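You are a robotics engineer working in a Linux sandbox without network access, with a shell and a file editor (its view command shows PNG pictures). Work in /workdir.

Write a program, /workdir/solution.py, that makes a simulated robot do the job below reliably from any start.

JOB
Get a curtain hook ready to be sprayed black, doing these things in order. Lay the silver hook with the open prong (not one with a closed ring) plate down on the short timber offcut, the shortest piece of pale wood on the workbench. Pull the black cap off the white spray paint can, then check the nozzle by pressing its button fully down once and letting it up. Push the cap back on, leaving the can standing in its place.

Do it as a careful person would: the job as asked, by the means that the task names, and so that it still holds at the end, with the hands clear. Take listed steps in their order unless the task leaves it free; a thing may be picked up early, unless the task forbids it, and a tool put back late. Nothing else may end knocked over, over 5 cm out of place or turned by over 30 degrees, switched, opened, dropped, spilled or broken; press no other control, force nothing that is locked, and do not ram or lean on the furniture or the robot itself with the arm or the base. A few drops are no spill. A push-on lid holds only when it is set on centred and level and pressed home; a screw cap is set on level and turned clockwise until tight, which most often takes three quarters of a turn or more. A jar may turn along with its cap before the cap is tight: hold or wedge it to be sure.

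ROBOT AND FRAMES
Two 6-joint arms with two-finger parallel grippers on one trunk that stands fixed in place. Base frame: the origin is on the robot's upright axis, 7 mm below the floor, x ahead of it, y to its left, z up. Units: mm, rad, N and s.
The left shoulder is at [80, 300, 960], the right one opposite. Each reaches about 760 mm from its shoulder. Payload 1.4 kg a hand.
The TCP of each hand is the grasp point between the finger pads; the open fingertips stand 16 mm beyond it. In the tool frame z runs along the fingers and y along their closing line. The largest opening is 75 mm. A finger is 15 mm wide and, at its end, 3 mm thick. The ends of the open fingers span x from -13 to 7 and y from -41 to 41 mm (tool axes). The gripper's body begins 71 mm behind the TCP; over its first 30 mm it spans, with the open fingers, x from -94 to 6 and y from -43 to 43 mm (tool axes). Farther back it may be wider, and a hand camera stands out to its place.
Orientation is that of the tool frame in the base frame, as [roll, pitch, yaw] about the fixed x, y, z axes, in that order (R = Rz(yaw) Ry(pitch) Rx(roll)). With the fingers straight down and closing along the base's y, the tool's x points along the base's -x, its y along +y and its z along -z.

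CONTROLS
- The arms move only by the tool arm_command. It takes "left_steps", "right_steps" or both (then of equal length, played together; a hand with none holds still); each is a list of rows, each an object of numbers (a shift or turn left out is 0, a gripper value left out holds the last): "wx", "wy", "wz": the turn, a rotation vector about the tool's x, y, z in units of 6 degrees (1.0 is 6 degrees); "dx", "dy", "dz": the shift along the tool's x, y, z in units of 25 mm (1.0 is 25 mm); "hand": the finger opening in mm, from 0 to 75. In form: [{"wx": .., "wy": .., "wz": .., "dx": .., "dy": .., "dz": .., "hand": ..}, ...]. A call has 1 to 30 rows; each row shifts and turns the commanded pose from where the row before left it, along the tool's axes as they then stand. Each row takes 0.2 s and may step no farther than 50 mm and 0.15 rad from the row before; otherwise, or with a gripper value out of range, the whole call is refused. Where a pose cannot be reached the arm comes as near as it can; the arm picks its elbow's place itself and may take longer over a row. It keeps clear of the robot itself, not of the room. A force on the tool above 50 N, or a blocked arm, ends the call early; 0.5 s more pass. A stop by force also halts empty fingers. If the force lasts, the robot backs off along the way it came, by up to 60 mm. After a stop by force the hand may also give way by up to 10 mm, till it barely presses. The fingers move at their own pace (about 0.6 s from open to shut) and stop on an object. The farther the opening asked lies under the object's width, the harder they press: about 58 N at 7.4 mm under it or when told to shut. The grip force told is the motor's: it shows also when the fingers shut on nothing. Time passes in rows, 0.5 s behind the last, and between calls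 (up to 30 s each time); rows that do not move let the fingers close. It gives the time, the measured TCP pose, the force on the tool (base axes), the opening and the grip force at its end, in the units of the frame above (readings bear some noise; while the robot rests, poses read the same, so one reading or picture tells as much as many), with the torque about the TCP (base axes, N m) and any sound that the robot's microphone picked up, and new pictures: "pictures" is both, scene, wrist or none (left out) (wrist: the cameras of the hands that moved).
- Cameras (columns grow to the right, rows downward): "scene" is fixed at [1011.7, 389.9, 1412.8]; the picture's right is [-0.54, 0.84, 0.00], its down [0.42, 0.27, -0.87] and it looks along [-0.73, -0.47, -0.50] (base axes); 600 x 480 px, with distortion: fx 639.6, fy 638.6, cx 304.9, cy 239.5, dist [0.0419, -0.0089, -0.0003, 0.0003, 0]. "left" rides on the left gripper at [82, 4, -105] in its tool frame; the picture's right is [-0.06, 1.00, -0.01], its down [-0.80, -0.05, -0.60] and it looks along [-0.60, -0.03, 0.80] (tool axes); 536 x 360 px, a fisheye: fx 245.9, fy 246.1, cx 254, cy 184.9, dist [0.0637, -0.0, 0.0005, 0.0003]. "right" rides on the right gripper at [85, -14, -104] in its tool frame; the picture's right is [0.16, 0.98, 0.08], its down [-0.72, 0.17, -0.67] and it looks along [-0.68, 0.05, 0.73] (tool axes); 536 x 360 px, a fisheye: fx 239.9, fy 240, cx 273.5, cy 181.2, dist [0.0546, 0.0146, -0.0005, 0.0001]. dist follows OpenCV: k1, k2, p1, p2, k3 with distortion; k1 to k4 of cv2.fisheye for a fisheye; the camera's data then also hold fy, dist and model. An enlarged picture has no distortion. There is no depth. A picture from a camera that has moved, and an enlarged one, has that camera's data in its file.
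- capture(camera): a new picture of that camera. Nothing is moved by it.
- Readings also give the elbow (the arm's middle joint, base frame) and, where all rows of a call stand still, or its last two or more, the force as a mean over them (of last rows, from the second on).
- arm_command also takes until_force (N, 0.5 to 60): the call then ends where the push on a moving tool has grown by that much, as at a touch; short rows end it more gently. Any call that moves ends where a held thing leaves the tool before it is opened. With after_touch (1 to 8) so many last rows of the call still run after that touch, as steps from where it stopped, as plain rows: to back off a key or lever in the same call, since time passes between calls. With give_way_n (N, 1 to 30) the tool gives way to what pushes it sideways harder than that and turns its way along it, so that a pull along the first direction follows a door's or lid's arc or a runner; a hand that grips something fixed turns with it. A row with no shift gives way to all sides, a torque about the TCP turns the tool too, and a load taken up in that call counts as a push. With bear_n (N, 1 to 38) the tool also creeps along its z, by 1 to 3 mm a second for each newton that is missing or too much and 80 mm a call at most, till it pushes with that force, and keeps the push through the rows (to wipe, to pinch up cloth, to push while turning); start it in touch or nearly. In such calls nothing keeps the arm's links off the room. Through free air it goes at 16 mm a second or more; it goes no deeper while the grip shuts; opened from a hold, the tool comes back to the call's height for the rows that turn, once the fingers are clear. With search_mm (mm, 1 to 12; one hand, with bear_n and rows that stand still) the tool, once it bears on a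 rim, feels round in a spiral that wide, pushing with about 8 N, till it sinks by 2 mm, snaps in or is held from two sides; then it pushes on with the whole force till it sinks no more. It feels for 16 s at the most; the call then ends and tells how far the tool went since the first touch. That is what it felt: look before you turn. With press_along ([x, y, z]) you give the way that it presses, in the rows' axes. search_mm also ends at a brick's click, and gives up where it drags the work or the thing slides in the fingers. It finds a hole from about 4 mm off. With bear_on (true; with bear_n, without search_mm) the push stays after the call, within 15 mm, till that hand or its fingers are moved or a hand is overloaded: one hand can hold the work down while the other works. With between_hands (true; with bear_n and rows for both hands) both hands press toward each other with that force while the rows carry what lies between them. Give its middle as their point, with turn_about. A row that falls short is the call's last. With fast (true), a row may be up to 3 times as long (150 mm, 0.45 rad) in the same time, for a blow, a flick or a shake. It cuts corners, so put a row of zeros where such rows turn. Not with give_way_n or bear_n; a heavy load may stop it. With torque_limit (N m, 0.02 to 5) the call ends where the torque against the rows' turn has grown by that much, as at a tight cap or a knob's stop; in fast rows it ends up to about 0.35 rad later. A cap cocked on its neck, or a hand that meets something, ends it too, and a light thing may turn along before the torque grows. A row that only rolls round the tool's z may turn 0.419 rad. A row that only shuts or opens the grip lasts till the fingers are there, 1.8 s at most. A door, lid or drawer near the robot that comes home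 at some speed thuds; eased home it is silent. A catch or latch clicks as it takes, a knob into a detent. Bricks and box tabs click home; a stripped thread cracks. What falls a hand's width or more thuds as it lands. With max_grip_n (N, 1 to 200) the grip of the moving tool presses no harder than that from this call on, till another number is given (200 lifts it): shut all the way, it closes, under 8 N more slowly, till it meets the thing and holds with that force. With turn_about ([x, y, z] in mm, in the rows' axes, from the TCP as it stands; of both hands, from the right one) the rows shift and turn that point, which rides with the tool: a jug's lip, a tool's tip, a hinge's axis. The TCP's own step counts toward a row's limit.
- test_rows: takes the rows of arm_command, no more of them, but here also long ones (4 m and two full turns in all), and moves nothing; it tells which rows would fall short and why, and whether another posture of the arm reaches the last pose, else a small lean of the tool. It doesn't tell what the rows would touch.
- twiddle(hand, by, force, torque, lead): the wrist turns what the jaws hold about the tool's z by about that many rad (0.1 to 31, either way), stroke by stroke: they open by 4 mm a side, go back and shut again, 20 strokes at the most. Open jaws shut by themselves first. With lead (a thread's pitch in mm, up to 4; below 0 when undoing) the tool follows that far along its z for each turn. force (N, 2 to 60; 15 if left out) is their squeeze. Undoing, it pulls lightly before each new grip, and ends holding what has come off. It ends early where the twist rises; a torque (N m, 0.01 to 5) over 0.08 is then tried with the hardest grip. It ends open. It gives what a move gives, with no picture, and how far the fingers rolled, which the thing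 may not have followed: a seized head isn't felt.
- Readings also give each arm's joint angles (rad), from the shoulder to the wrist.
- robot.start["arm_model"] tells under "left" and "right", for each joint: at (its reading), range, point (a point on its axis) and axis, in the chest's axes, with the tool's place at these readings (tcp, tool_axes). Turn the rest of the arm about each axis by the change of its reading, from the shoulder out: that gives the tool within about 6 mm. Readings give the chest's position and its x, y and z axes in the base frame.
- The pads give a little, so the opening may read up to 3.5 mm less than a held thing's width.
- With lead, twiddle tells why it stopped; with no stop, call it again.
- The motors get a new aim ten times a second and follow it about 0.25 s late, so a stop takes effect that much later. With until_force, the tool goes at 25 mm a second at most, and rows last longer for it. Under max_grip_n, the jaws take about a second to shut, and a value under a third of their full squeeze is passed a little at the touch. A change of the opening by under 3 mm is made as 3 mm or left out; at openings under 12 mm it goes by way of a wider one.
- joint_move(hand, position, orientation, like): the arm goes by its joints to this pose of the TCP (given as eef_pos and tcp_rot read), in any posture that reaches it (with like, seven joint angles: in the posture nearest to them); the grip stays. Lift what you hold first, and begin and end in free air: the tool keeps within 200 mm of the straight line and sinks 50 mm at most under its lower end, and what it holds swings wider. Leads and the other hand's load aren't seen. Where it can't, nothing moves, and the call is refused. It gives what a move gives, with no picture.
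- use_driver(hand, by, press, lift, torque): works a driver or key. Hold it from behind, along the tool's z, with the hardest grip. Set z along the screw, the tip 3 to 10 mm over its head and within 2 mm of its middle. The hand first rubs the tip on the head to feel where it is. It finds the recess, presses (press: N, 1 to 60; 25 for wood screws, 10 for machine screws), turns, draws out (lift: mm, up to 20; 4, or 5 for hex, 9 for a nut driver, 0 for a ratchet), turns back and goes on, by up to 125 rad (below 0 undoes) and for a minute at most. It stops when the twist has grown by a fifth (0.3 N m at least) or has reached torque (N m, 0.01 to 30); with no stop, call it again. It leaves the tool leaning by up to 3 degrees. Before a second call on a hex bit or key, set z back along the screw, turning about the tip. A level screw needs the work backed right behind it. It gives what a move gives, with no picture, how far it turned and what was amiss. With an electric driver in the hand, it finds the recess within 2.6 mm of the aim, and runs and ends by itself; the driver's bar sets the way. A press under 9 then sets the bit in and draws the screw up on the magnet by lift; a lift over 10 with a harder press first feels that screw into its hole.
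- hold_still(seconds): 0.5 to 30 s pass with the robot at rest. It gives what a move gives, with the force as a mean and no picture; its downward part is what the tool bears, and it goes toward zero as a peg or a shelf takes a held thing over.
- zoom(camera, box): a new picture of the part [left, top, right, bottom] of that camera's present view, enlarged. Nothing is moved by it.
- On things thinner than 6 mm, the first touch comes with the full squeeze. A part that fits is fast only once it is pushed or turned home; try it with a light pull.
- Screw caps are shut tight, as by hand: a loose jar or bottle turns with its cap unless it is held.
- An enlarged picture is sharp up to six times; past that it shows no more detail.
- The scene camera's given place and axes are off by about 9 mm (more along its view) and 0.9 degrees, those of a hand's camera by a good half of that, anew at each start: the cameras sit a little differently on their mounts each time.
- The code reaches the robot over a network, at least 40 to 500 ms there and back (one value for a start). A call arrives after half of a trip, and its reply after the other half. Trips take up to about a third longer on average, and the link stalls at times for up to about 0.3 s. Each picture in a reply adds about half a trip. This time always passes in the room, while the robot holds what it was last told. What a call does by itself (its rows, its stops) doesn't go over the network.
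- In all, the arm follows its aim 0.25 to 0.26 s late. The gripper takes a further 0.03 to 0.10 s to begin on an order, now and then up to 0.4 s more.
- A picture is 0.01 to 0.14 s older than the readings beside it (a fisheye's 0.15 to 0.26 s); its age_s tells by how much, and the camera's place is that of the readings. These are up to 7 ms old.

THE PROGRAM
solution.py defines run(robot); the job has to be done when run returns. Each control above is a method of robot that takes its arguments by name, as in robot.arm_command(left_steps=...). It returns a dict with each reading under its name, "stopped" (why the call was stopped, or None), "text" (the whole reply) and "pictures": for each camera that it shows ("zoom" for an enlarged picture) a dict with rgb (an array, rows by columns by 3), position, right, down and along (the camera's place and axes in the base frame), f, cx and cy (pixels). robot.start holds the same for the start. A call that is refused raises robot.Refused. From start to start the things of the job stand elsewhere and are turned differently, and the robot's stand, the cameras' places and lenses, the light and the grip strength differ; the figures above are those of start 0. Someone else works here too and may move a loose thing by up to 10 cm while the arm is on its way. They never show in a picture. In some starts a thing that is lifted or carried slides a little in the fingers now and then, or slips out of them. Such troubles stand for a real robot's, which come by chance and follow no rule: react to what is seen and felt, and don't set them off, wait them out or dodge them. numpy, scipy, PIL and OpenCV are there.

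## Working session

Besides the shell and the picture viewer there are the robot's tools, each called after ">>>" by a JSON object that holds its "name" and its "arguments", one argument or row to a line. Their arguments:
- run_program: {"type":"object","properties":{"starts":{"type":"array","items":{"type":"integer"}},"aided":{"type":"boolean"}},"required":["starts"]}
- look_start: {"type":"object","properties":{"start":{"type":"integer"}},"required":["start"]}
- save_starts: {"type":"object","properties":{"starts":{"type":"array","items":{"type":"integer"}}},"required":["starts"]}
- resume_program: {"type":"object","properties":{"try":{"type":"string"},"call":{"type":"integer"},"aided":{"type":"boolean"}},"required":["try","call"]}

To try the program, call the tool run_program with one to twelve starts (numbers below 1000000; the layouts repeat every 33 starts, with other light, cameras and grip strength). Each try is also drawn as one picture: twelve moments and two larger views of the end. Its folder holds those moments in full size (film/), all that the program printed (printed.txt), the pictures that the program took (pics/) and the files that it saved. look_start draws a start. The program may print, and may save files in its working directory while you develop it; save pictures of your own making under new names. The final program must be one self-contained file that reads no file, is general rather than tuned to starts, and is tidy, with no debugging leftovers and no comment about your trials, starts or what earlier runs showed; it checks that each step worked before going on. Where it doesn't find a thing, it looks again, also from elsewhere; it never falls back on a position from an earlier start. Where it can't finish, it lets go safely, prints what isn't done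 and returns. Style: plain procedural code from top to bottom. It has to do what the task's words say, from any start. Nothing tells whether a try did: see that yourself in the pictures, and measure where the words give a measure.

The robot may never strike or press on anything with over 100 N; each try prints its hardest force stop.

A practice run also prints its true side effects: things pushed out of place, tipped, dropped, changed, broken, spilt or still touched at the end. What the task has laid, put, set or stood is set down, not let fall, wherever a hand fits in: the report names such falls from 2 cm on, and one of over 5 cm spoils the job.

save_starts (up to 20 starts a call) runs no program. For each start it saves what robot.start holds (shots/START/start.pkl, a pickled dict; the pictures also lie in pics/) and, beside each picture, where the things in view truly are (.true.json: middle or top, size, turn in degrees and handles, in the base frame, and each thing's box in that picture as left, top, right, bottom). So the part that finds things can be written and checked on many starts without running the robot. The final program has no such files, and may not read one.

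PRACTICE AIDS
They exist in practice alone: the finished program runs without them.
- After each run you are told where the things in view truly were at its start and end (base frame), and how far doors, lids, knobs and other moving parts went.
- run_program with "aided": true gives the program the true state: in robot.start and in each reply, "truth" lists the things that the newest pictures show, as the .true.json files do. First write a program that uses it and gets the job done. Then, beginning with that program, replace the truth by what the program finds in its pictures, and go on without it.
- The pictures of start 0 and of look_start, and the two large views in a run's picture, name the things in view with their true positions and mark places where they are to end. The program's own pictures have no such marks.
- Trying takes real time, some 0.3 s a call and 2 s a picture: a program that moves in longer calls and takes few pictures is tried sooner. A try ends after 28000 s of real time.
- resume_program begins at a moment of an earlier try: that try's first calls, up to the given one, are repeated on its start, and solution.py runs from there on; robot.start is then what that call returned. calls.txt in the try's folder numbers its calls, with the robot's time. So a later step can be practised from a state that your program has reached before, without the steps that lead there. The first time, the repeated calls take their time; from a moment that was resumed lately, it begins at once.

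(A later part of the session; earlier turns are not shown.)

```bash
cd /workdir && wc -l src/*.py && cat dev/build.sh && cat src/90_job.py
```

```text
   46 src/00_head.py
  212 src/10_geometry.py
  104 src/20_fit.py
  108 src/30_calibrate.py
  153 src/40_shapes.py
  108 src/50_find.py
   86 src/60_clear.py
  165 src/70_move.py
  188 src/80_survey.py
  440 src/90_job.py
 1610 total
#!/bin/bash
# dev/build.sh [extra.py]  -> debug build;  dev/build.sh final -> clean build
cd /workdir
if [ "$1" = final ]; then cat src/*.py | grep -v '#DBG' > solution.py; else cat src/*.py $1 dev/dbg.py > solution.py; fi
python3 -m pyflakes solution.py 2>/dev/null || python3 -c "compile(open('solution.py').read(),'s','exec')"


# ---------------------------------------------------------------- handling

def option(goal, way, cost=0.0, **more):
    """A goal pose, reached in a straight line from goal + way."""
    poses = [shifted(goal, share * way) for share in np.linspace(0, 1, int(np.linalg.norm(way) / 40) + 2)]
    return Record(goal=goal, way=way, cost=cost, poses=poses, **more)


def close_in(job, arm, thing, choice, turn=0.0, least=0.5):
    """Bring the tool to the choice's goal, which goes with the thing, looking anew after each step."""
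    travel(job, arm, shifted(choice.goal, choice.way))
    local, length = np.linalg.inv(levelled(thing.pose)) @ choice.goal, np.linalg.norm(choice.way)
    for doubt, rest in ((7, min(length, 75)), (2.5, min(0.6 * length, 45)), (2, min(0.25 * length, 20)), (2, 0)):
        thing.pose = levelled(thing.pose)
        pose = see(job, arm, thing, [doubt, doubt, doubt / 2, 0.5, 0.5, turn], least)
        goal = frame(apply(pose, local[:3, 3]), (levelled(pose) @ local)[:3, :3])
        move(job, arm, shifted(goal, rest * unit(choice.way)), 12, 1.5)
    see(job, arm, thing, [2, 2, 1, 0.3, 0.3, turn], least)
    choice.goal = levelled(thing.pose) @ local
    return goal


def take(job, arm, thing, width, force=200):
    arm.opening, arm.width, arm.held, arm.hold = round(arm.gap), width, thing, np.linalg.inv(tool_pose(arm)) @ thing.pose
    grip(job, arm, 0, force)
    if not grips(arm):
        raise Trouble(f"the fingers missed the {thing.name}")
    arm.hold = np.linalg.inv(tool_pose(arm)) @ thing.pose


def let_go(job, arm, way):
    grip(job, arm, min(arm.opening, 75))
    arm.held, arm.carrying, arm.away = None, False, shifted(tool_pose(arm), way)
    move(job, arm, arm.away, 12)
    arm.adrift = True


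def lift(job, arm, goal):
    arm.carrying, arm.away = True, goal
    move(job, arm, goal, 12, 3)
    see(job, arm, arm.held, arm.held.play)


def set_down(job, arm, goal):
    """Lower the held thing till it rests on something."""
    move(job, arm, shifted(goal, 10 * UP), 12, 2.5)
    for depth in (3, 8, 13, 18):
        move(job, arm, shifted(goal, -depth * UP), 8)
        if not grips(arm):
            break
        if tool_pose(arm)[2, 3] > goal[2, 3] - depth + 4.5:
            move(job, arm, shifted(tool_pose(arm), -UP), 8)
            arm.held.pose = tool_pose(arm) @ arm.hold
            return
    raise Trouble(f"the {arm.held.name} does not come to rest")


def bearing(arm, point):
    return np.degrees(np.arctan2(point[1] - arm.points[0, 1], point[0] - arm.points[0, 0]))


def upright_at(arm, point, way, cost):
    """Ways to bring the held thing upright to a point."""
    turn = bearing(arm, point) - heading_of(np.linalg.inv(arm.hold))
    return [option(flat_pose(*point, np.radians(turn + aside)) @ np.linalg.inv(arm.hold), way, cost + abs(aside) / 15)
            for aside in range(-45, 46, 15)]


def put_aside(job, arm, watch=True):
    """Stand the held thing on a bare spot of the bench."""
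    thing, places = arm.held, []
    level = job.bench - CAP_SINK * (thing is job.cap)
    for x, y, free in job.spots[job.spots[:, 2] > 48]:
        distance = np.linalg.norm([x, y] - tool_pose(arm)[:2, 3])
        if distance < 420 and arm.side * y > -100:
            way = 140 * UP - 30 * spokes(np.radians(bearing(arm, [x, y])))
            places += upright_at(arm, [x, y, level], way, max(85 - free, 0) / 3 + distance / 50)[::3]
    place = rank_choices(room_around(job, arm), arm, arm.opening, places)[0]
    tell("park", place)  #DBG
    spot = (place.goal @ arm.hold)[:3, 3]
    travel(job, arm, shifted(place.goal, place.way))
    move(job, arm, shifted(place.goal, 0.25 * place.way))
    if watch:
        see(job, arm, thing, thing.play)
    set_down(job, arm, flat_pose(*spot, yaw_of(tool_pose(arm) @ arm.hold)) @ np.linalg.inv(arm.hold))
    let_go(job, arm, place.way)


# ---------------------------------------------------------------- the hook

def hook_grasps():
    """Grasps of the prong in the hook's own axes: by its flat sides, or across its bend."""
    grasps = []
    for dip in (80, 70, 60, 50, 42):
        for heading in (0, 90, 180, 270):
            axes, across = aim(heading, dip), heading % 180 > 0
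            place = [PRONG_BEND, 0, 24] if across else np.array([PRONG_BEND, 0, 41]) + 6 * axes[:, 2] + 4 * axes[:, 0]
            grasps.append(Record(local=frame(place, axes), cost=4 * across + abs(dip - 68) / 6,
                                 width=2 * PRONG_RADIUS + across * 2 * PRONG_BEND, opening=60 if across else 36))
    return grasps


def hook_places(job, hold):
    """Ways to set the hook on the offcut: well inside its edges, and toward the end away from the can."""
    places = []
    for along in (-35, 0, 35):
        for yaw in np.radians(range(0, 360, 20)):
            local = flat_pose(along, 0, OFFCUT[2], yaw)
            hook = levelled(job.offcut.pose) @ local
            near = max(230 - np.linalg.norm(hook[:2, 3] - job.can.pose[:2, 3]), 0)
            cost = 0.5 * max(overhang(job, hook) + 20, 0) + abs(along) / 20 + near / 8
            places.append(option(hook @ np.linalg.inv(hold), 45 * UP, cost, local=local))
    return places


def pick_hook(job):
    arm, hook, plans = job.left, job.hook, []
    rooms = room_around(job, arm, hook), room_around(job, arm, hook, job.offcut)
    for grasp in hook_grasps():
        goal = levelled(hook.pose) @ grasp.local
        try:
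            pick = rank_choices(rooms[0], arm, grasp.opening, [option(goal, 30 * (UP - goal[:3, 2]), grasp.cost)])[0]
            place = rank_choices(rooms[1], arm, grasp.opening, hook_places(job, np.linalg.inv(grasp.local)))[0]
            plans.append((pick.cost + place.cost, pick, grasp))
        except Trouble:
            continue
    if not plans:
        raise Trouble("the hook cannot be reached")
    _, pick, grasp = min(plans, key=lambda plan: plan[0])
    tell("pick", pick)  #DBG
    grip(job, arm, grasp.opening)
    close_in(job, arm, hook, pick, 2)
    take(job, arm, hook, grasp.width)
    lift(job, arm, shifted(tool_pose(arm), pick.way))


def place_hook(job):
    arm, hook = job.left, job.hook
    place = rank_choices(room_around(job, arm, job.offcut), arm, arm.opening, hook_places(job, arm.hold))[0]
    tell("place", place)  #DBG
    travel(job, arm, shifted(place.goal, place.way))
    see(job, arm, hook, hook.play)
    see(job, arm, job.offcut, [6, 6, 3, 0.5, 0.5, 2])
    set_down(job, arm, levelled(job.offcut.pose) @ place.local @ np.linalg.inv(arm.hold))
    let_go(job, arm, 30 * (UP - tool_pose(arm)[:3, 2]))
    see(job, arm, hook, [4, 4, 2, 1, 1, 4])


def hook_is_laid(job):
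    height = job.hook.pose[2, 3] - job.offcut.pose[2, 3] - OFFCUT[2]
    return job.left.held is not job.hook and abs(height) < 8 and tilt_of(job.hook.pose) < 6 and overhang(job, job.hook.pose) < 0


# ---------------------------------------------------------------- the can

def beside(base, heading, dip, height, short=0.0):
    """A grasp of an upright round thing, with the TCP so many mm short of its axis."""
    return frame(base[:3, 3] + UP * height - short * spokes(np.radians(heading)), aim(heading, dip))


def cap_grasps(cap, lift):
    """Grasps of the upright cap, the steeper the better, from which it can be lifted."""
    grasps = [option(beside(cap, heading, dip, 29), lift * UP - 55 * aim(heading, dip)[:, 2], abs(dip - 65) / 5)
              for heading in range(-90, 91, 10) for dip in (30, 35, 40, 45, 50, 55, 60, 70)]
    for grasp in grasps:
        grasp.poses.append(shifted(grasp.goal, CAP_LIFT * UP))
    return grasps


def overlap(hold, grasp):
    """A cost for hands whose headings are so alike that one hides the cap from the other."""
    return max(85 - heading_of(grasp) + heading_of(hold), 0) ** 2 / 60


def hold_can(job):
    """Take the can with the left hand, in a way that leaves the right hand room at its top."""
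    arm, can, room = job.left, levelled(job.can.pose), room_around(job, job.left, job.right, job.can)
    holds = [option(beside(can, heading, dip, height, 3), 40 * UP - 62 * spokes(np.radians(heading)))
             for heading in range(-100, 11, 10) for dip in (5, 12) for height in (95, 105, 115, 125)]
    if job.sealed:
        for hold in holds:
            hold.poses += [shifted(pose, job.home - can[:3, 3]) for pose in hold.poses]
        hold = rank_choices(room, arm, 75, holds)[0]
    else:
        grasps = rank_choices(room, job.right, 75, cap_grasps(shifted(can, CAP_SEAT * UP), 0))[:40]
        hold = min(rank_choices(room, arm, 75, holds), key=lambda hold: hold.cost + min(
            grasp.cost + crowding(gap_between(hold.bodies[0], grasp.bodies[0])) + overlap(hold.goal, grasp.goal)
            for grasp in grasps))
    tell("hold", hold)  #DBG
    travel(job, job.right, lookout(job.right))
    grip(job, arm, 75)
    close_in(job, arm, job.can, hold)
    take(job, arm, job.can, 2 * CAN_RADIUS)


def carry_can(job, shift):
    """Take the can's weight, carry it just above the bench and hand the weight back."""
    arm, start = job.left, tool_pose(job.left)
    for force in np.arange(2, 16, 0.75):
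        bear(job, (arm, force * UP))
        trace(job, arm, "weigh %.1f" % force)  #DBG
        if tool_pose(arm)[2, 3] > start[2, 3] + 3 + force / 2:
            break
    print("weighed", force)  #DBG
    move(job, arm, shifted(start, 15 * UP), 6, 3)
    move(job, arm, shifted(start, shift + 15 * UP), 10, 3)
    move(job, arm, shifted(start, shift), 5)
    bear(job, (arm, 0 * UP))
    trace(job, arm, "down")  #DBG
    see(job, arm, job.can, [3, 3, 3, 2, 2, 0], 0.4)


def bring_can_near(job):
    """If the can stands too far off to be pressed steeply, move it to a nearer bare spot for the time being."""
    arm, place, axis = job.left, job.can.pose[:3, 3], job.right.points[0, :2]
    if np.linalg.norm(place[:2] - axis) < PRESS_REACH + 20:
        return
    choices = []
    for x, y, free in job.spots[job.spots[:, 2] > 38]:
        shift = np.array([x - place[0], y - place[1], 0])
        if np.linalg.norm([x, y] - axis) < PRESS_REACH and np.linalg.norm(shift) < 220:
            choices.append(option(shifted(tool_pose(arm), shift), -shift, np.linalg.norm(shift) / 8 + max(55 - free, 0) / 3))
    shift = -rank_choices(room_around(job, arm), arm, 75, choices)[0].way
    print("shift can", shift)  #DBG
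    job.home = place if job.home is None else job.home
    carry_can(job, shift)


def take_seated_cap(job):
    arm, grasps = job.right, cap_grasps(shifted(job.can.pose, CAP_SEAT * UP), 0)
    for grasp in grasps if job.left.held else ():
        grasp.cost += overlap(tool_pose(job.left), grasp.goal)
    grasp = rank_choices(room_around(job, arm, job.can), arm, 75, grasps)[0]
    tell("pull", grasp)  #DBG
    grip(job, arm, 75)
    close_in(job, arm, job.can, grasp)
    job.cap.pose, job.cap.outline = job.can.pose @ frame(CAP_SEAT * UP), cap_outline
    take(job, arm, job.cap, 2 * CAP_RADIUS)


def release_can(job):
    let_go(job, job.left, 40 * UP - 62 * spokes(np.radians(heading_of(tool_pose(job.left)))))
    travel(job, job.left, lookout(job.left))


def pull_cap(job):
    left, right = job.left, job.right
    hold_can(job)
    bring_can_near(job)
    take_seated_cap(job)
    seated, most = tool_pose(right), firmest(left)
    for force in np.arange(3, most + 9, 1.5):
        bear(job, (left, -min(force + 1, most) * UP), (right, force * (UP - 0.1 * unit(seated[:3, 2] * [1, 1, 0]))))
        trace(job, left, "pull %.1f" % force); trace(job, right, "pull")  #DBG
        if "pop" in job.heard or tool_pose(right)[2, 3] > seated[2, 3] + 20:
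            break
    print("popped at", force, job.heard, "most %.0f" % most)  #DBG
    if "pop" not in job.heard:
        raise Trouble("the cap does not come off")
    dress_can(job.can, False)
    right.push = np.zeros(6)
    lift(job, right, shifted(seated, CAP_LIFT * UP))
    bear(job, (left, 0 * UP))
    see(job, right, job.can, [2, 2, 2, 0.5, 0.5, 0], 0.4)
    release_can(job)


def park_cap(job):
    put_aside(job, job.right)
    job.cap.outline = parked_cap_outline
    see(job, job.right, job.cap, [3, 3, 2, 1, 1, 0])


def put_can_back(job):
    hold_can(job)
    carry_can(job, (job.home - job.can.pose[:3, 3]) * [1, 1, 0])
    job.home = None
    release_can(job)


def watch_button(job, can):
    """How far the button is down, and where the fingertips are from the middle of its top."""
    view = look_at(job, job.right, apply(can, job.can.middle), job.can.radius)
    can, marks = fit_pose([view], neck_outline, can, [3, 3, 3, 0.7, 0.7, 0])
    button, more = fit_pose([view], button_outline, shifted(can, -2 * UP), [0.2, 0.2, 2, 0, 0, 0])
    snap(job, "neck", [view], neck_outline, can, marks); snap(job, "button", [view], button_outline, button, more)  #DBG
    if min(share_found(marks), share_found(more)) < 0.4:
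        raise Trouble("the button is not to be seen")
    tip = apply(np.linalg.inv(button) @ tool_pose(job.right), FINGERTIP) - BUTTON_TOP * UP
    print(" travel %.1f" % (can[2, 3] - button[2, 3]), "tip", tip, job.right.force, tr(job)[1], tr(job)[0][:1], job.reply.get("heard"))  #DBG
    return can[2, 3] - button[2, 3], tip


def touch_button(job):
    """Rest the shut fingertips lightly on the middle of the button."""
    arm, top = job.right, job.can.pose[:3, 3] + BUTTON_TOP * UP
    slants = [(aim(bearing(arm, top) + aside, dip), abs(dip - 75) + abs(aside) / 3)
              for aside in range(-30, 31, 15) for dip in range(27, 78, 3)]
    touches = [option(frame(top + 8 * UP - axes @ FINGERTIP, axes), -22 * axes[:, 2], cost) for axes, cost in slants]
    touch = rank_choices(room_around(job, arm, job.can), arm, 0, touches)[0]
    tell("press", touch)  #DBG
    grip(job, arm, 0)
    for _ in range(4):
        over = close_in(job, arm, job.can, touch)
        move(job, arm, shifted(over, -13 * UP), 5)
        bear(job, (arm, -3 * UP))
        tip = watch_button(job, job.can.pose)[1]
        if np.linalg.norm(tip[:2]) < 3 and abs(tip[2]) < 2:
            return shifted(over, 10 * UP + touch.way)
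        bear(job, (arm, 0 * UP))
        move(job, arm, shifted(over, touch.way), 12)
    raise Trouble("the fingertips do not settle on the button")


def press_button(job):
    """Press harder, step by step, till the button is seen to be fully down; then let it up."""
    travel(job, job.left, lookout(job.left))
    arm, away = job.right, touch_button(job)
    under_hand, most = np.linalg.inv(tool_pose(arm)) @ shifted(job.can.pose, 3 * UP), firmest(arm)
    for force in np.r_[np.arange(20, most - 1, 4), most]:
        bear(job, (arm, -force * UP))
        depth = watch_button(job, tool_pose(arm) @ under_hand)[0]
        print("  at %.0f of %.0f N" % (force, most))  #DBG
        if job.tested:
            break
        job.tested = depth > BUTTON_TRAVEL - 0.7
    print("pressed %.1f at %.0f of %.0f" % (depth, force, most))  #DBG
    bear(job, (arm, 0 * UP))
    move(job, arm, away, 12)
    if watch_button(job, job.can.pose)[0] > 1.5 or not job.tested:
        raise Trouble("the button did not go fully down and up")


def pick_cap(job):
    arm, cap = job.right, job.cap
    grasps = cap_grasps(cap.pose, 90)
    seat = apply(job.can.pose, CAP_SEAT * UP)
    for grasp in grasps:
        over = reach(arm, beside(frame(seat), bearing(arm, seat), dip_of(grasp.goal), 29 + CAP_LIFT))
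        grasp.cost += 100 if over is None else strain(over)
    grasp = rank_choices(room_around(job, arm, cap), arm, 75, grasps)[0]
    tell("pick cap", grasp)  #DBG
    grip(job, arm, 75)
    close_in(job, arm, cap, grasp)
    take(job, arm, cap, 2 * CAP_RADIUS, 28)
    cap.outline = cap_outline
    lift(job, arm, shifted(tool_pose(arm), grasp.way))


def set_cap_on(job):
    """Lower the cap over the button, centred and level, till it rests on the can."""
    arm, can, cap = job.right, job.can, job.cap
    places = upright_at(arm, apply(can.pose, CAP_SEAT * UP), CAP_LIFT * UP, 0)
    place = rank_choices(room_around(job, arm, can), arm, 75, places)[0]
    tell("refit", place)  #DBG
    travel(job, arm, shifted(place.goal, place.way))
    for doubt, height in ((5, 42), (2, 26), (2, 13), (2, 6), (2, 0)):
        see(job, arm, cap, [3, 3, 3, doubt, doubt, 0])
        see(job, arm, can, [doubt, doubt, doubt, 0.3, 0.3, 0], 0.3)
        print("   rel", cap.pose[:3, 3] - apply(can.pose, CAP_SEAT * UP), tr(job))  #DBG
        goal = frame(apply(can.pose, (CAP_SEAT + height) * UP), turn_between(cap.pose[:3, 2], UP) @ cap.pose[:3, :3])
        move(job, arm, goal @ np.linalg.inv(arm.hold), 10, 1.2 if height else None)
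    grip(job, arm, 0)


def push_cap_on(job):
    arm = job.right
    travel(job, job.left, lookout(job.left))
    if arm.held:
        set_cap_on(job)
    else:
        take_seated_cap(job)
    for force in np.r_[np.arange(3, firmest(arm) - 1, 3), firmest(arm)]:
        bear(job, (arm, -force * UP))
        trace(job, arm, "push %d" % force)  #DBG
        if "snap" in job.heard:
            break
    else:
        raise Trouble("the cap does not snap on")
    print("snapped at %.0f of %.0f" % (force, firmest(arm)))  #DBG
    job.cap.pose, job.sealed, arm.carrying = None, True, False
    dress_can(job.can, True)
    bear(job, (arm, 0 * UP))
    let_go(job, arm, -55 * tool_pose(arm)[:3, 2])
    see(job, arm, job.can, [2, 2, 2, 0.5, 0.5, 0])


# ---------------------------------------------------------------- the whole job

def next_step(job):
    if not hook_is_laid(job):
        return place_hook if job.left.held else pick_hook
    if not job.tested:
        return pull_cap if job.can.capped else park_cap if job.right.held else press_button
    if not (job.sealed and job.can.capped):
        return push_cap_on if job.right.held or job.can.capped else pick_cap
    return None if job.home is None else put_can_back


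def back_off(job):
    """Stop pressing, let go of all that is not being carried, and raise both hands."""
    bear(job, *[(arm, 0 * UP) for arm in job.arms])
    for arm in (job.right, job.left):
        if arm.held is job.can:
            release_can(job)
        if arm.held and not (arm.carrying and grips(arm)):
            grip(job, arm, min(arm.opening, 75))
            arm.held, arm.carrying = None, False
        if arm.away is not None:
            away, arm.away = arm.away, None
            move(job, arm, away, 12)
        travel(job, arm, lookout(arm), 260)
        if not arm.held:
            grip(job, arm, 75)


def run(robot):
    left, right, things = make_arm(robot.start, "left"), make_arm(robot.start, "right"), make_things()
    job = Record(robot=robot, left=left, right=right, arms=[left, right], things=list(things.values()), **things,
                 calibrated=False, tested=False, sealed=False, home=None)
    dress_can(job.can, True)
    for attempt in range(5):
        job.aside = 25 * min(attempt, 1) * spokes(2.4 * attempt)
        try:
            if job.calibrated:
                back_off(job)
            find_things(job)
            while next_step(job):
                print("   STEP", next_step(job).__name__)  #DBG
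                next_step(job)(job)
            for arm in job.arms:
                travel(job, arm, lookout(arm, 3))
            see(job, left, job.hook, [4, 4, 2, 1, 1, 3])
            see(job, right, job.can, [4, 4, 2, 0.5, 0.5, 0])
            print("The hook lies on the offcut; the can is tested and capped again.")
            return
        except (Trouble, robot.Refused) as trouble:
            print(f"Trouble: {trouble}.")
```

```bash
cd /workdir && cat src/00_head.py src/10_geometry.py src/70_move.py
```

```text
"""Lay the open curtain hook on the timber offcut, then uncap, test and recap the spray can."""
from types import SimpleNamespace as Record

import cv2
import numpy as np
from scipy import ndimage
from scipy.optimize import least_squares
from scipy.spatial import ConvexHull, cKDTree
from scipy.spatial.distance import cdist
from scipy.spatial.transform import Rotation

UP = np.array([0.0, 0.0, 1.0])

# Slices of a finger from its tip to its root: tool z, lowest tool x, thickness.
FINGER = [(16, -8, 3), (-12, -37, 8), (-35, -58, 16), (-60, -94, 26), (-70, -94, 26)]


# A finger's outline as its camera sees it: tool x, distance from the pad's face, tool z.
FINGER_OUTLINE = [(6, 19.6, -42), (6, 7.15, -11.8), (5.5, 2.7, 15.5), (5.5, 0, 15.5), (-7.2, 0, 15.5),
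                  (-37, 2, -14), (-58, 3.85, -35)]
JOINT_OFFSET_SPREAD = np.radians([0.4, 0.35, 0.35, 2, 2, 2])
JOINT_PLAY = np.radians([0.1, 0.07, 0.1, 0.02, 0.03, 0.03])
JOINT_FRICTION = np.array([0.0033, 0.010, 0.0055, 0.0035, 0.0033, 0.003])  # rad by which a joint trails its order
LEAST_TURN = np.array([0.0006, 0.0006, 0.0006, 0.0015, 0.002, 0.004])
JOINT_STIFFNESS = np.array([80e3, 80e3, 80e3, 10e3, 10e3, 10e3])  # N mm / rad
MOST_LEAD = 0.65  # rad by which the order may lead the tool before the arm counts as blocked
PRESS_REACH = 510.0  # within this distance of its upright axis an arm can press down steeply


# Shapes of the things (mm). Each thing's origin lies in the middle of its underside.
OFFCUT = np.array([200.0, 89.0, 38.0])
PLATE = np.array([80.0, 37.0, 2.5])
HOLE_X, HOLE_Y, HOLE_RADIUS = 31.0, 10.5, 2.7
PRONG_RADIUS, PRONG_BEND, PRONG_RISE, PRONG_END = 2.7, 15.0, 28.0, 18.0
CAN_RADIUS, BAND_LOW, BAND_HIGH, LABEL_TOP = 33.0, 37.0, 62.5, 150.0
DOME_FOOT, DOME_KNEE, DOME_TOP = (30.8, 158.0), (26.5, 167.5), (14.9, 178.8)  # radius, height
BUTTON_RADIUS, BUTTON_FOOT, BUTTON_TOP, BUTTON_TRAVEL = 7.45, 183.6, 194.4, 4.0
CAP_SEAT, CAP_HEIGHT, CAP_RADIUS = 156.7, 46.7, 32.4
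CAP_RIM, CAP_KNEE, CAP_TOP = (CAP_RADIUS, 0.0), (31.85, 43.7), (29.7, CAP_HEIGHT)

FINGERTIP = np.array([5.5, 0.0, 15.7])
CAP_SINK = 4.7  # by so much the cap looks lower where it stands on the bench
CAP_LIFT = 48.0  # takes the cap clear over the button
GRAIN = 6.0  # radius of the balls that stand for obstacles
BENCH_GUESS, TRAVEL_HEIGHT = 800.0, 1080.0
LOOKOUTS = [(350, 400, 5, 70), (410, 300, 0, 64), (370, 110, -20, 66), (340, 200, -10, 70)]  # x, y, heading, dip
# ---------------------------------------------------------------- geometry

def rot(vector):
    return cv2.Rodrigues(np.array(vector, float))[0]


def rotvec(matrix):
    return Rotation.from_matrix(matrix).as_rotvec()


def unit(vectors):
    return vectors / (np.linalg.norm(vectors, axis=-1, keepdims=True) + 1e-12)


def frame(position, axes=np.eye(3)):
    pose = np.eye(4)
    pose[:3, :3], pose[:3, 3] = axes, position
    return pose


def apply(pose, points):
    return np.asarray(points, float) @ pose[:3, :3].T + pose[:3, 3]


def shifted(pose, shift):
    return frame(pose[:3, 3] + shift, pose[:3, :3])


def nudged(pose, change):
    """The pose shifted by change[:3] and turned about itself by change[3:6]."""
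    return frame(pose[:3, 3] + change[:3], rot(change[3:6]) @ pose[:3, :3])


def difference(goal, pose):
    return np.r_[goal[:3, 3] - pose[:3, 3], rotvec(goal[:3, :3] @ pose[:3, :3].T)]


def flat_pose(x, y, z, yaw=0.0):
    return frame([x, y, z], rot([0, 0, yaw]))


def yaw_of(pose):
    return np.arctan2(pose[1, 0], pose[0, 0])


def levelled(pose):
    return flat_pose(*pose[:3, 3], yaw_of(pose))


def tilt_of(pose):
    return np.degrees(np.arccos(np.clip(pose[2, 2], -1, 1)))


def turn_between(a, b):
    """The shortest rotation that takes direction a to direction b."""
    axis = np.cross(a, b)
    return rot(unit(axis) * np.arctan2(np.linalg.norm(axis), np.dot(a, b)))


def aim(heading, dip):
    """Tool axes for a compass heading and a dip (degrees), closing line level."""
    return rot([0, 0, np.radians(heading)]) @ rot([0, np.radians(90 + dip), 0])


def grid(*axes):
    return np.stack(np.meshgrid(*axes, indexing="ij"), -1).astype(float)


def forward(arm, joints):
    """Tool pose, Jacobian and joint places for the joint angles."""
    turn, shift, axes, places = np.eye(3), np.zeros(3), [], []
    for axis, point, angle in zip(arm.axes, arm.points, joints - arm.zero):
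        axes.append(turn @ axis)
        places.append(turn @ point + shift)
        step = rot(axis * angle)
        turn, shift = turn @ step, shift + turn @ (point - step @ point)
    pose, axes, places = frame(shift, turn) @ arm.tool, np.array(axes), np.array(places)
    return pose, np.r_[np.cross(axes, pose[:3, 3] - places).T, axes.T], places


def inverse(arm, pose, joints, margin=0.0):
    """Joint angles for the pose, or None if it lies out of reach."""
    weight = np.array([1, 1, 1, 200, 200, 200.0])
    low, high = arm.limits[:, 0] + margin, arm.limits[:, 1] - margin
    for _ in range(25):
        reached, jacobian, _ = forward(arm, joints)
        error, jacobian = difference(pose, reached) * weight, jacobian * weight[:, None]
        if np.linalg.norm(error) < 0.02:
            return joints
        step = np.linalg.solve(jacobian.T @ jacobian + 4 * np.eye(6), jacobian.T @ error)
        joints = np.clip(joints + step / max(1, abs(step).max() / 0.4), low, high)
    return None


def read_pose(arm, reply):
    return frame(reply[arm.name + "_eef_pos"], Rotation.from_euler("xyz", reply[arm.name + "_tcp_rot"]).as_matrix())


def make_arm(start, name):
    model, used = start["arm_model"][name], [0, 1, 3, 4, 5, 6]
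    chest = frame(start["chest position"], np.array(start["chest axes"]).T)
    arm = Record(name=name, used=used, index=int(name == "right"), side=1 if name == "left" else -1)
    arm.zero, arm.limits = np.array(model["at"])[used], np.array(model["range"])[used]
    arm.axes = unit(np.array(model["axis"])[used]) @ chest[:3, :3].T
    arm.points = apply(chest, np.array(model["point"])[used])
    arm.tool = chest @ frame(model["tcp"], rot(rotvec(np.array(model["tool_axes"]).T)))
    arm.mount = np.linalg.inv(read_pose(arm, start)) @ camera_pose(start["pictures"][name])
    arm.joints, arm.held, arm.away, arm.carrying, arm.adrift = arm.zero, None, None, False, False
    arm.offset, arm.play, arm.sag, arm.push = np.zeros((4, 6))
    take_readings(arm, start)
    arm.order, arm.lens = arm.joints, make_view(start["pictures"][name], arm)
    return arm


def take_readings(arm, reply):
    coarse = np.array(reply[arm.name + "_joint angles"])[arm.used]
    fine = inverse(arm, read_pose(arm, reply), coarse, -0.2)
    joints = coarse if fine is None else fine
    arm.play, arm.joints = np.clip(arm.play + arm.joints - joints, -JOINT_PLAY, JOINT_PLAY), joints
    arm.gap = reply[arm.name + "_finger_gap"]
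    arm.force = np.array(reply.get(arm.name + "_mean force", reply[arm.name + "_contact_force"]))


def grips(arm):
    """Whether the fingers stand about as far apart as the thing they took is wide."""
    return 0.75 * arm.width - 2.5 < arm.gap < arm.width + 5


def true_joints(arm):
    return arm.joints + arm.play + arm.offset


def tool_pose(arm):
    """Where the tool truly is, going by the readings and the calibration."""
    return forward(arm, true_joints(arm))[0]


# ---------------------------------------------------------------- pictures

def camera_pose(picture):
    return frame(picture["position"], rot(rotvec(np.c_[picture["right"], picture["down"], picture["along"]])))


def make_view(picture, arm=None):
    """A picture with its lens and its best known pose. Colours are kept as logarithms."""
    view = Record(arm=arm, rgb=np.asarray(picture["rgb"], np.uint8), model=picture.get("model"), dist=picture.get("dist"))
    view.focal = np.array([picture["f"], picture.get("fy", picture["f"])])
    view.centre = np.array([picture["cx"], picture["cy"]])
    view.log = np.log(cv2.GaussianBlur(view.rgb.astype(np.float32), (0, 0), 0.7) + 12)
    view.pose = camera_pose(picture)
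    if arm is not None:
        view.joints, view.gap, view.pose = arm.joints + arm.play, arm.gap, tool_pose(arm) @ arm.mount
    view.clear = clear_pixels(view)
    return view


def lens(view, points):
    """Pixels of points that are given in the camera's own axes."""
    xy, z = points[..., :2], points[..., 2:]
    if view.model == "fisheye":
        radius = np.linalg.norm(xy, axis=-1, keepdims=True) + 1e-9
        angle = np.arctan2(radius, z)
        xy = xy / radius * angle * np.polyval(np.r_[view.dist[::-1], 1], np.minimum(angle, 1.4) ** 2)
    else:
        xy = np.where(z > 1, xy / np.maximum(z, 1), 50.0)
        if view.dist is not None:
            square = np.minimum((xy ** 2).sum(-1, keepdims=True), 1)
            xy = xy * (1 + view.dist[0] * square + view.dist[1] * square ** 2)
    return xy * view.focal + view.centre


def project(view, points):
    return lens(view, (points - view.pose[:3, 3]) @ view.pose[:3, :3])


def pixel_rays(view, pixels):
    """Unit rays of a hand camera's pixels, in the camera's own axes."""
    xy = (pixels - view.centre) / view.focal
    radius = np.linalg.norm(xy, axis=-1, keepdims=True) + 1e-9
    angle = np.arctan(radius)
    if view.model == "fisheye":
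        for _ in range(8):
            angle = radius / np.polyval(np.r_[view.dist[::-1], 1], angle ** 2)
    return np.concatenate([xy / radius * np.sin(angle), np.cos(angle)], -1)


def sample(image, pixels):
    """Image values at an array of pixels; zero outside the picture."""
    flat = np.clip(pixels.reshape(-1, 2), -9, 9999).astype(np.float32)
    padded = np.r_[flat, np.zeros((-len(flat) % 1024, 2), np.float32)].reshape(-1, 1024, 2)
    values = cv2.remap(image, padded, None, cv2.INTER_LINEAR)
    return values.reshape((-1,) + image.shape[2:])[:len(flat)].reshape(pixels.shape[:-1] + image.shape[2:])


def clear_pixels(view):
    """1 where the picture shows the room, 0 on the camera's own hand and the lens's rim."""
    clear = np.ones(view.rgb.shape[:2], np.float32)
    if view.arm is not None:
        parts = [grid([-95, -65, -35, -5, 8], np.linspace(-70, 70, 9), [-68, -130]).reshape(-1, 3)]
        for side in (-1, 1):
            slices = [grid([low, 7], side * (view.gap / 2 + np.array([0, thick])), [z]).reshape(-1, 3)
                      for z, low, thick in FINGER]
            parts += [np.r_[a, b] for a, b in zip(slices, slices[1:])]
        for part in parts:
            points = apply(np.linalg.inv(view.arm.mount), part)
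            pixels = lens(view, points[points[:, 2] > 5])
            cv2.fillConvexPoly(clear, cv2.convexHull(np.round(pixels).astype(np.int32)), 0)
    if view.model == "fisheye":
        clear[cv2.blur(view.rgb.max(2), (3, 3)) < 4] = 0
    return cv2.erode(clear, np.ones((7, 7)), borderValue=0)




# ---------------------------------------------------------------- moving

class Trouble(Exception):
    """A step did not work out."""


def rows_through(arm, orders):
    poses = [forward(arm, order)[0] for order in [arm.order] + orders]
    steps = [np.linalg.inv(a) @ b for a, b in zip(poses, poses[1:])]
    return [dict(zip(("dx", "dy", "dz", "wx", "wy", "wz"),
                     np.r_[step[:3, 3] / 25, np.degrees(rotvec(step[:3, :3])) / 6].tolist())) for step in steps]


def send(job, plans, gap=None, **options):
    """Play each (arm, joint orders) plan, one row for each order."""
    steps = {arm.name + "_steps": rows_through(arm, orders) for arm, orders in plans}
    if gap is not None:
        for rows in steps.values():
            rows[0]["hand"] = float(gap)
    reply = job.robot.arm_command(**steps, **options)
    for arm in job.arms:
        take_readings(arm, reply)
    job.heard = reply.get("heard") or ""
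    stopped = reply["stopped"] or ("out of reach" if "out of reach" in reply["text"] else None)
    for arm, orders in plans:
        arm.order = orders[-1]
        if stopped:
            arm.order, arm.push, arm.adrift = arm.joints + arm.sag, np.zeros(6), True
    if stopped: print("STOP", reply["text"][-200:].replace("\n", " | "))  #DBG
    job.reply = reply  #DBG
    if stopped:
        raise Trouble(f"an arm stopped: {stopped}")


def renew_order(job, arm):
    """Rows only say how the order changes, so after a stop or a release it is given anew in full."""
    pose = forward(arm, arm.order)[0]
    take_readings(arm, job.robot.joint_move(
        hand=arm.name, position=pose[:3, 3].tolist(), like=np.insert(arm.order, 2, 0).tolist(),
        orientation=Rotation.from_matrix(pose[:3, :3]).as_euler("xyz").tolist()))
    arm.adrift = False


def easing(length, pace):
    """Shares of a way, one for each row: a soft start and a softer end."""
    time = np.linspace(0, 1, int(1.8 * length / pace) + 5)[1:]
    return 1 - (1 - time) ** 3 * (1 + 3 * time)


def ramp(order, end, rows=1):
    return list(np.linspace(order, end, max(rows, int(abs(end - order).sum() / 0.05) + 1) + 1)[1:])


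def follow(job, arm, path):
    """Go through true joint angles. The orders lead each joint by its sag, play and friction."""
    order, orders, ways, last = arm.order - arm.push, [], np.zeros(6), true_joints(arm)
    for joints in path:
        moving = (abs(joints - last) > LEAST_TURN) | ((joints - last) * ways > 0)
        ways, last = np.where(moving, np.sign(joints - last), ways), np.where(moving, joints, last)
        order = np.where(moving, joints - arm.offset + arm.sag + ways * (JOINT_PLAY + JOINT_FRICTION), order)
        orders.append(np.clip(order + arm.push, arm.limits[:, 0] + 0.01, arm.limits[:, 1] - 0.01))
    orders = ramp(arm.order, orders[0])[:-1] + orders
    for first in range(0, len(orders), 30):
        send(job, [(arm, orders[first:first + 30])])
    return ways


def move(job, arm, pose, pace=20, within=None):
    """Go straight to a pose at up to pace mm a row; if told, close in on it till it is within so many mm."""
    for _ in range(5):
        start, path = tool_pose(arm), [true_joints(arm)]
        change = difference(pose, start)
        for share in easing(max(np.linalg.norm(change[:3]), 330 * np.linalg.norm(change[3:])), pace):
            path.append(inverse(arm, nudged(start, share * change), path[-1], -0.03))
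            if path[-1] is None:
                raise Trouble(f"a pose is out of the {arm.name} arm's reach")
        ways = follow(job, arm, path[1:])
        miss = difference(pose, tool_pose(arm))
        trace(job, arm, "move", miss)  #DBG
        if not within:
            break
        lead = arm.push if arm.push.any() else arm.sag
        lead += 0.3 * abs(ways) * np.clip(arm.order - arm.joints - arm.sag - arm.push - ways * JOINT_FRICTION, -0.03, 0.03)
        if np.linalg.norm(miss * [1, 1, 0.5, 40, 40, 40]) < within:
            break


def raised(arm, joints, height):
    """The posture with the shoulder swung up till the whole hand is above the height."""
    joints, hand = joints.copy(), hand_balls(arm.gap)
    while arm_balls(arm, joints, hand)[:-6, 2].min() < height and joints[1] > -0.9:
        joints[1] -= 0.04
    return joints


def travel(job, arm, pose, lowest=0):
    """Swing by the joints to a pose in free air, over whatever stands in the way."""
    if arm.adrift:
        renew_order(job, arm)
    start, goal = true_joints(arm), reach(arm, pose, 0.02)
    if goal is None:
        raise Trouble(f"a pose is out of the {arm.name} arm's reach")
    room, hand, routes = room_around(job, arm), hand_balls(arm.gap), []
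    for height in range(lowest, 330, 65):
        stops = [start, raised(arm, start, job.bench + height), raised(arm, goal, job.bench + height), goal]
        legs = [(a, b, abs(b - a) @ [550, 550, 400, 300, 300, 300]) for a, b in zip(stops, stops[1:]) if (a != b).any()]
        clear = np.array([clearance(room, arm_balls(arm, joints, hand))
                          for a, b, length in legs for joints in np.linspace(a, b, int(length / 30) + 2)])
        if not legs or clear.min() > min(clear[0], clear[-1], 0) - 3:
            routes.append((crowding(clear - 10).sum() + height / 30, legs))
            routes[-1] += (clear.min(initial=99),)  #DBG
    if not routes:
        raise Trouble(f"the {arm.name} arm has no clear way to go")
    legs = min(routes, key=lambda route: route[0])[1]
    print("   travel clear %.0f legs %d" % (min(routes, key=lambda route: route[0])[2], len(legs)))  #DBG
    arm.away = None
    follow(job, arm, [start] + [a + share * (b - a) for a, b, length in legs for share in easing(length, 38)])
    arm.away = pose
    trace(job, arm, "travel", difference(pose, tool_pose(arm)))  #DBG


def grip(job, arm, gap, force=200):
    send(job, [(arm, [arm.order] * 4)], gap, max_grip_n=force)
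    trace(job, arm, "grip")  #DBG


def give(arm):
    """How far the joints yield to a newton along x, y and z, at the held thing or else at the fingertips."""
    pose, jacobian, _ = forward(arm, true_joints(arm))
    lever = np.zeros(3) if arm.held else pose[:3, :3] @ FINGERTIP
    return (jacobian[:3].T + np.cross(jacobian[3:].T, lever)) / JOINT_STIFFNESS[:, None]


def firmest(arm):
    """The most that the arm is to press down with in its posture."""
    return min(MOST_LEAD / np.linalg.norm(forward(arm, true_joints(arm))[1][3:] @ give(arm) @ UP), 42)


def bear(job, *loads):
    """Ramp each (arm, force) load up or down by leading the soft joints, with the pose left as it is."""
    ends = []
    for arm, force in loads:
        push = give(arm) @ force
        ends.append((arm, arm.order + push - arm.push))
        arm.push = push
    rows = max(2, *(len(ramp(arm.order, end)) for arm, end in ends))
    send(job, [(arm, ramp(arm.order, end, rows)) for arm, end in ends])


def look(job, arm):
    return make_view(job.robot.capture(camera=arm.name)["pictures"][arm.name], arm)


def look_at(job, arm, point, radius):
    """An enlarged picture of a ball in space, or of the whole view if the ball is not in it."""
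    point = apply(np.linalg.inv(tool_pose(arm) @ arm.mount), point)
    middle, size = lens(arm.lens, point), np.array(arm.lens.clear.shape[::-1])
    half = max(arm.lens.focal[0] * np.arctan2(radius, np.linalg.norm(point)), 30)
    if (middle < 10).any() or (middle > size - 10).any():
        return look(job, arm)
    half = np.minimum(half, np.minimum(middle, size - middle))
    box = np.r_[middle - half, middle + half].round().astype(int).tolist()
    return make_view(job.robot.zoom(camera=arm.name, box=box)["pictures"]["zoom"], arm)
```

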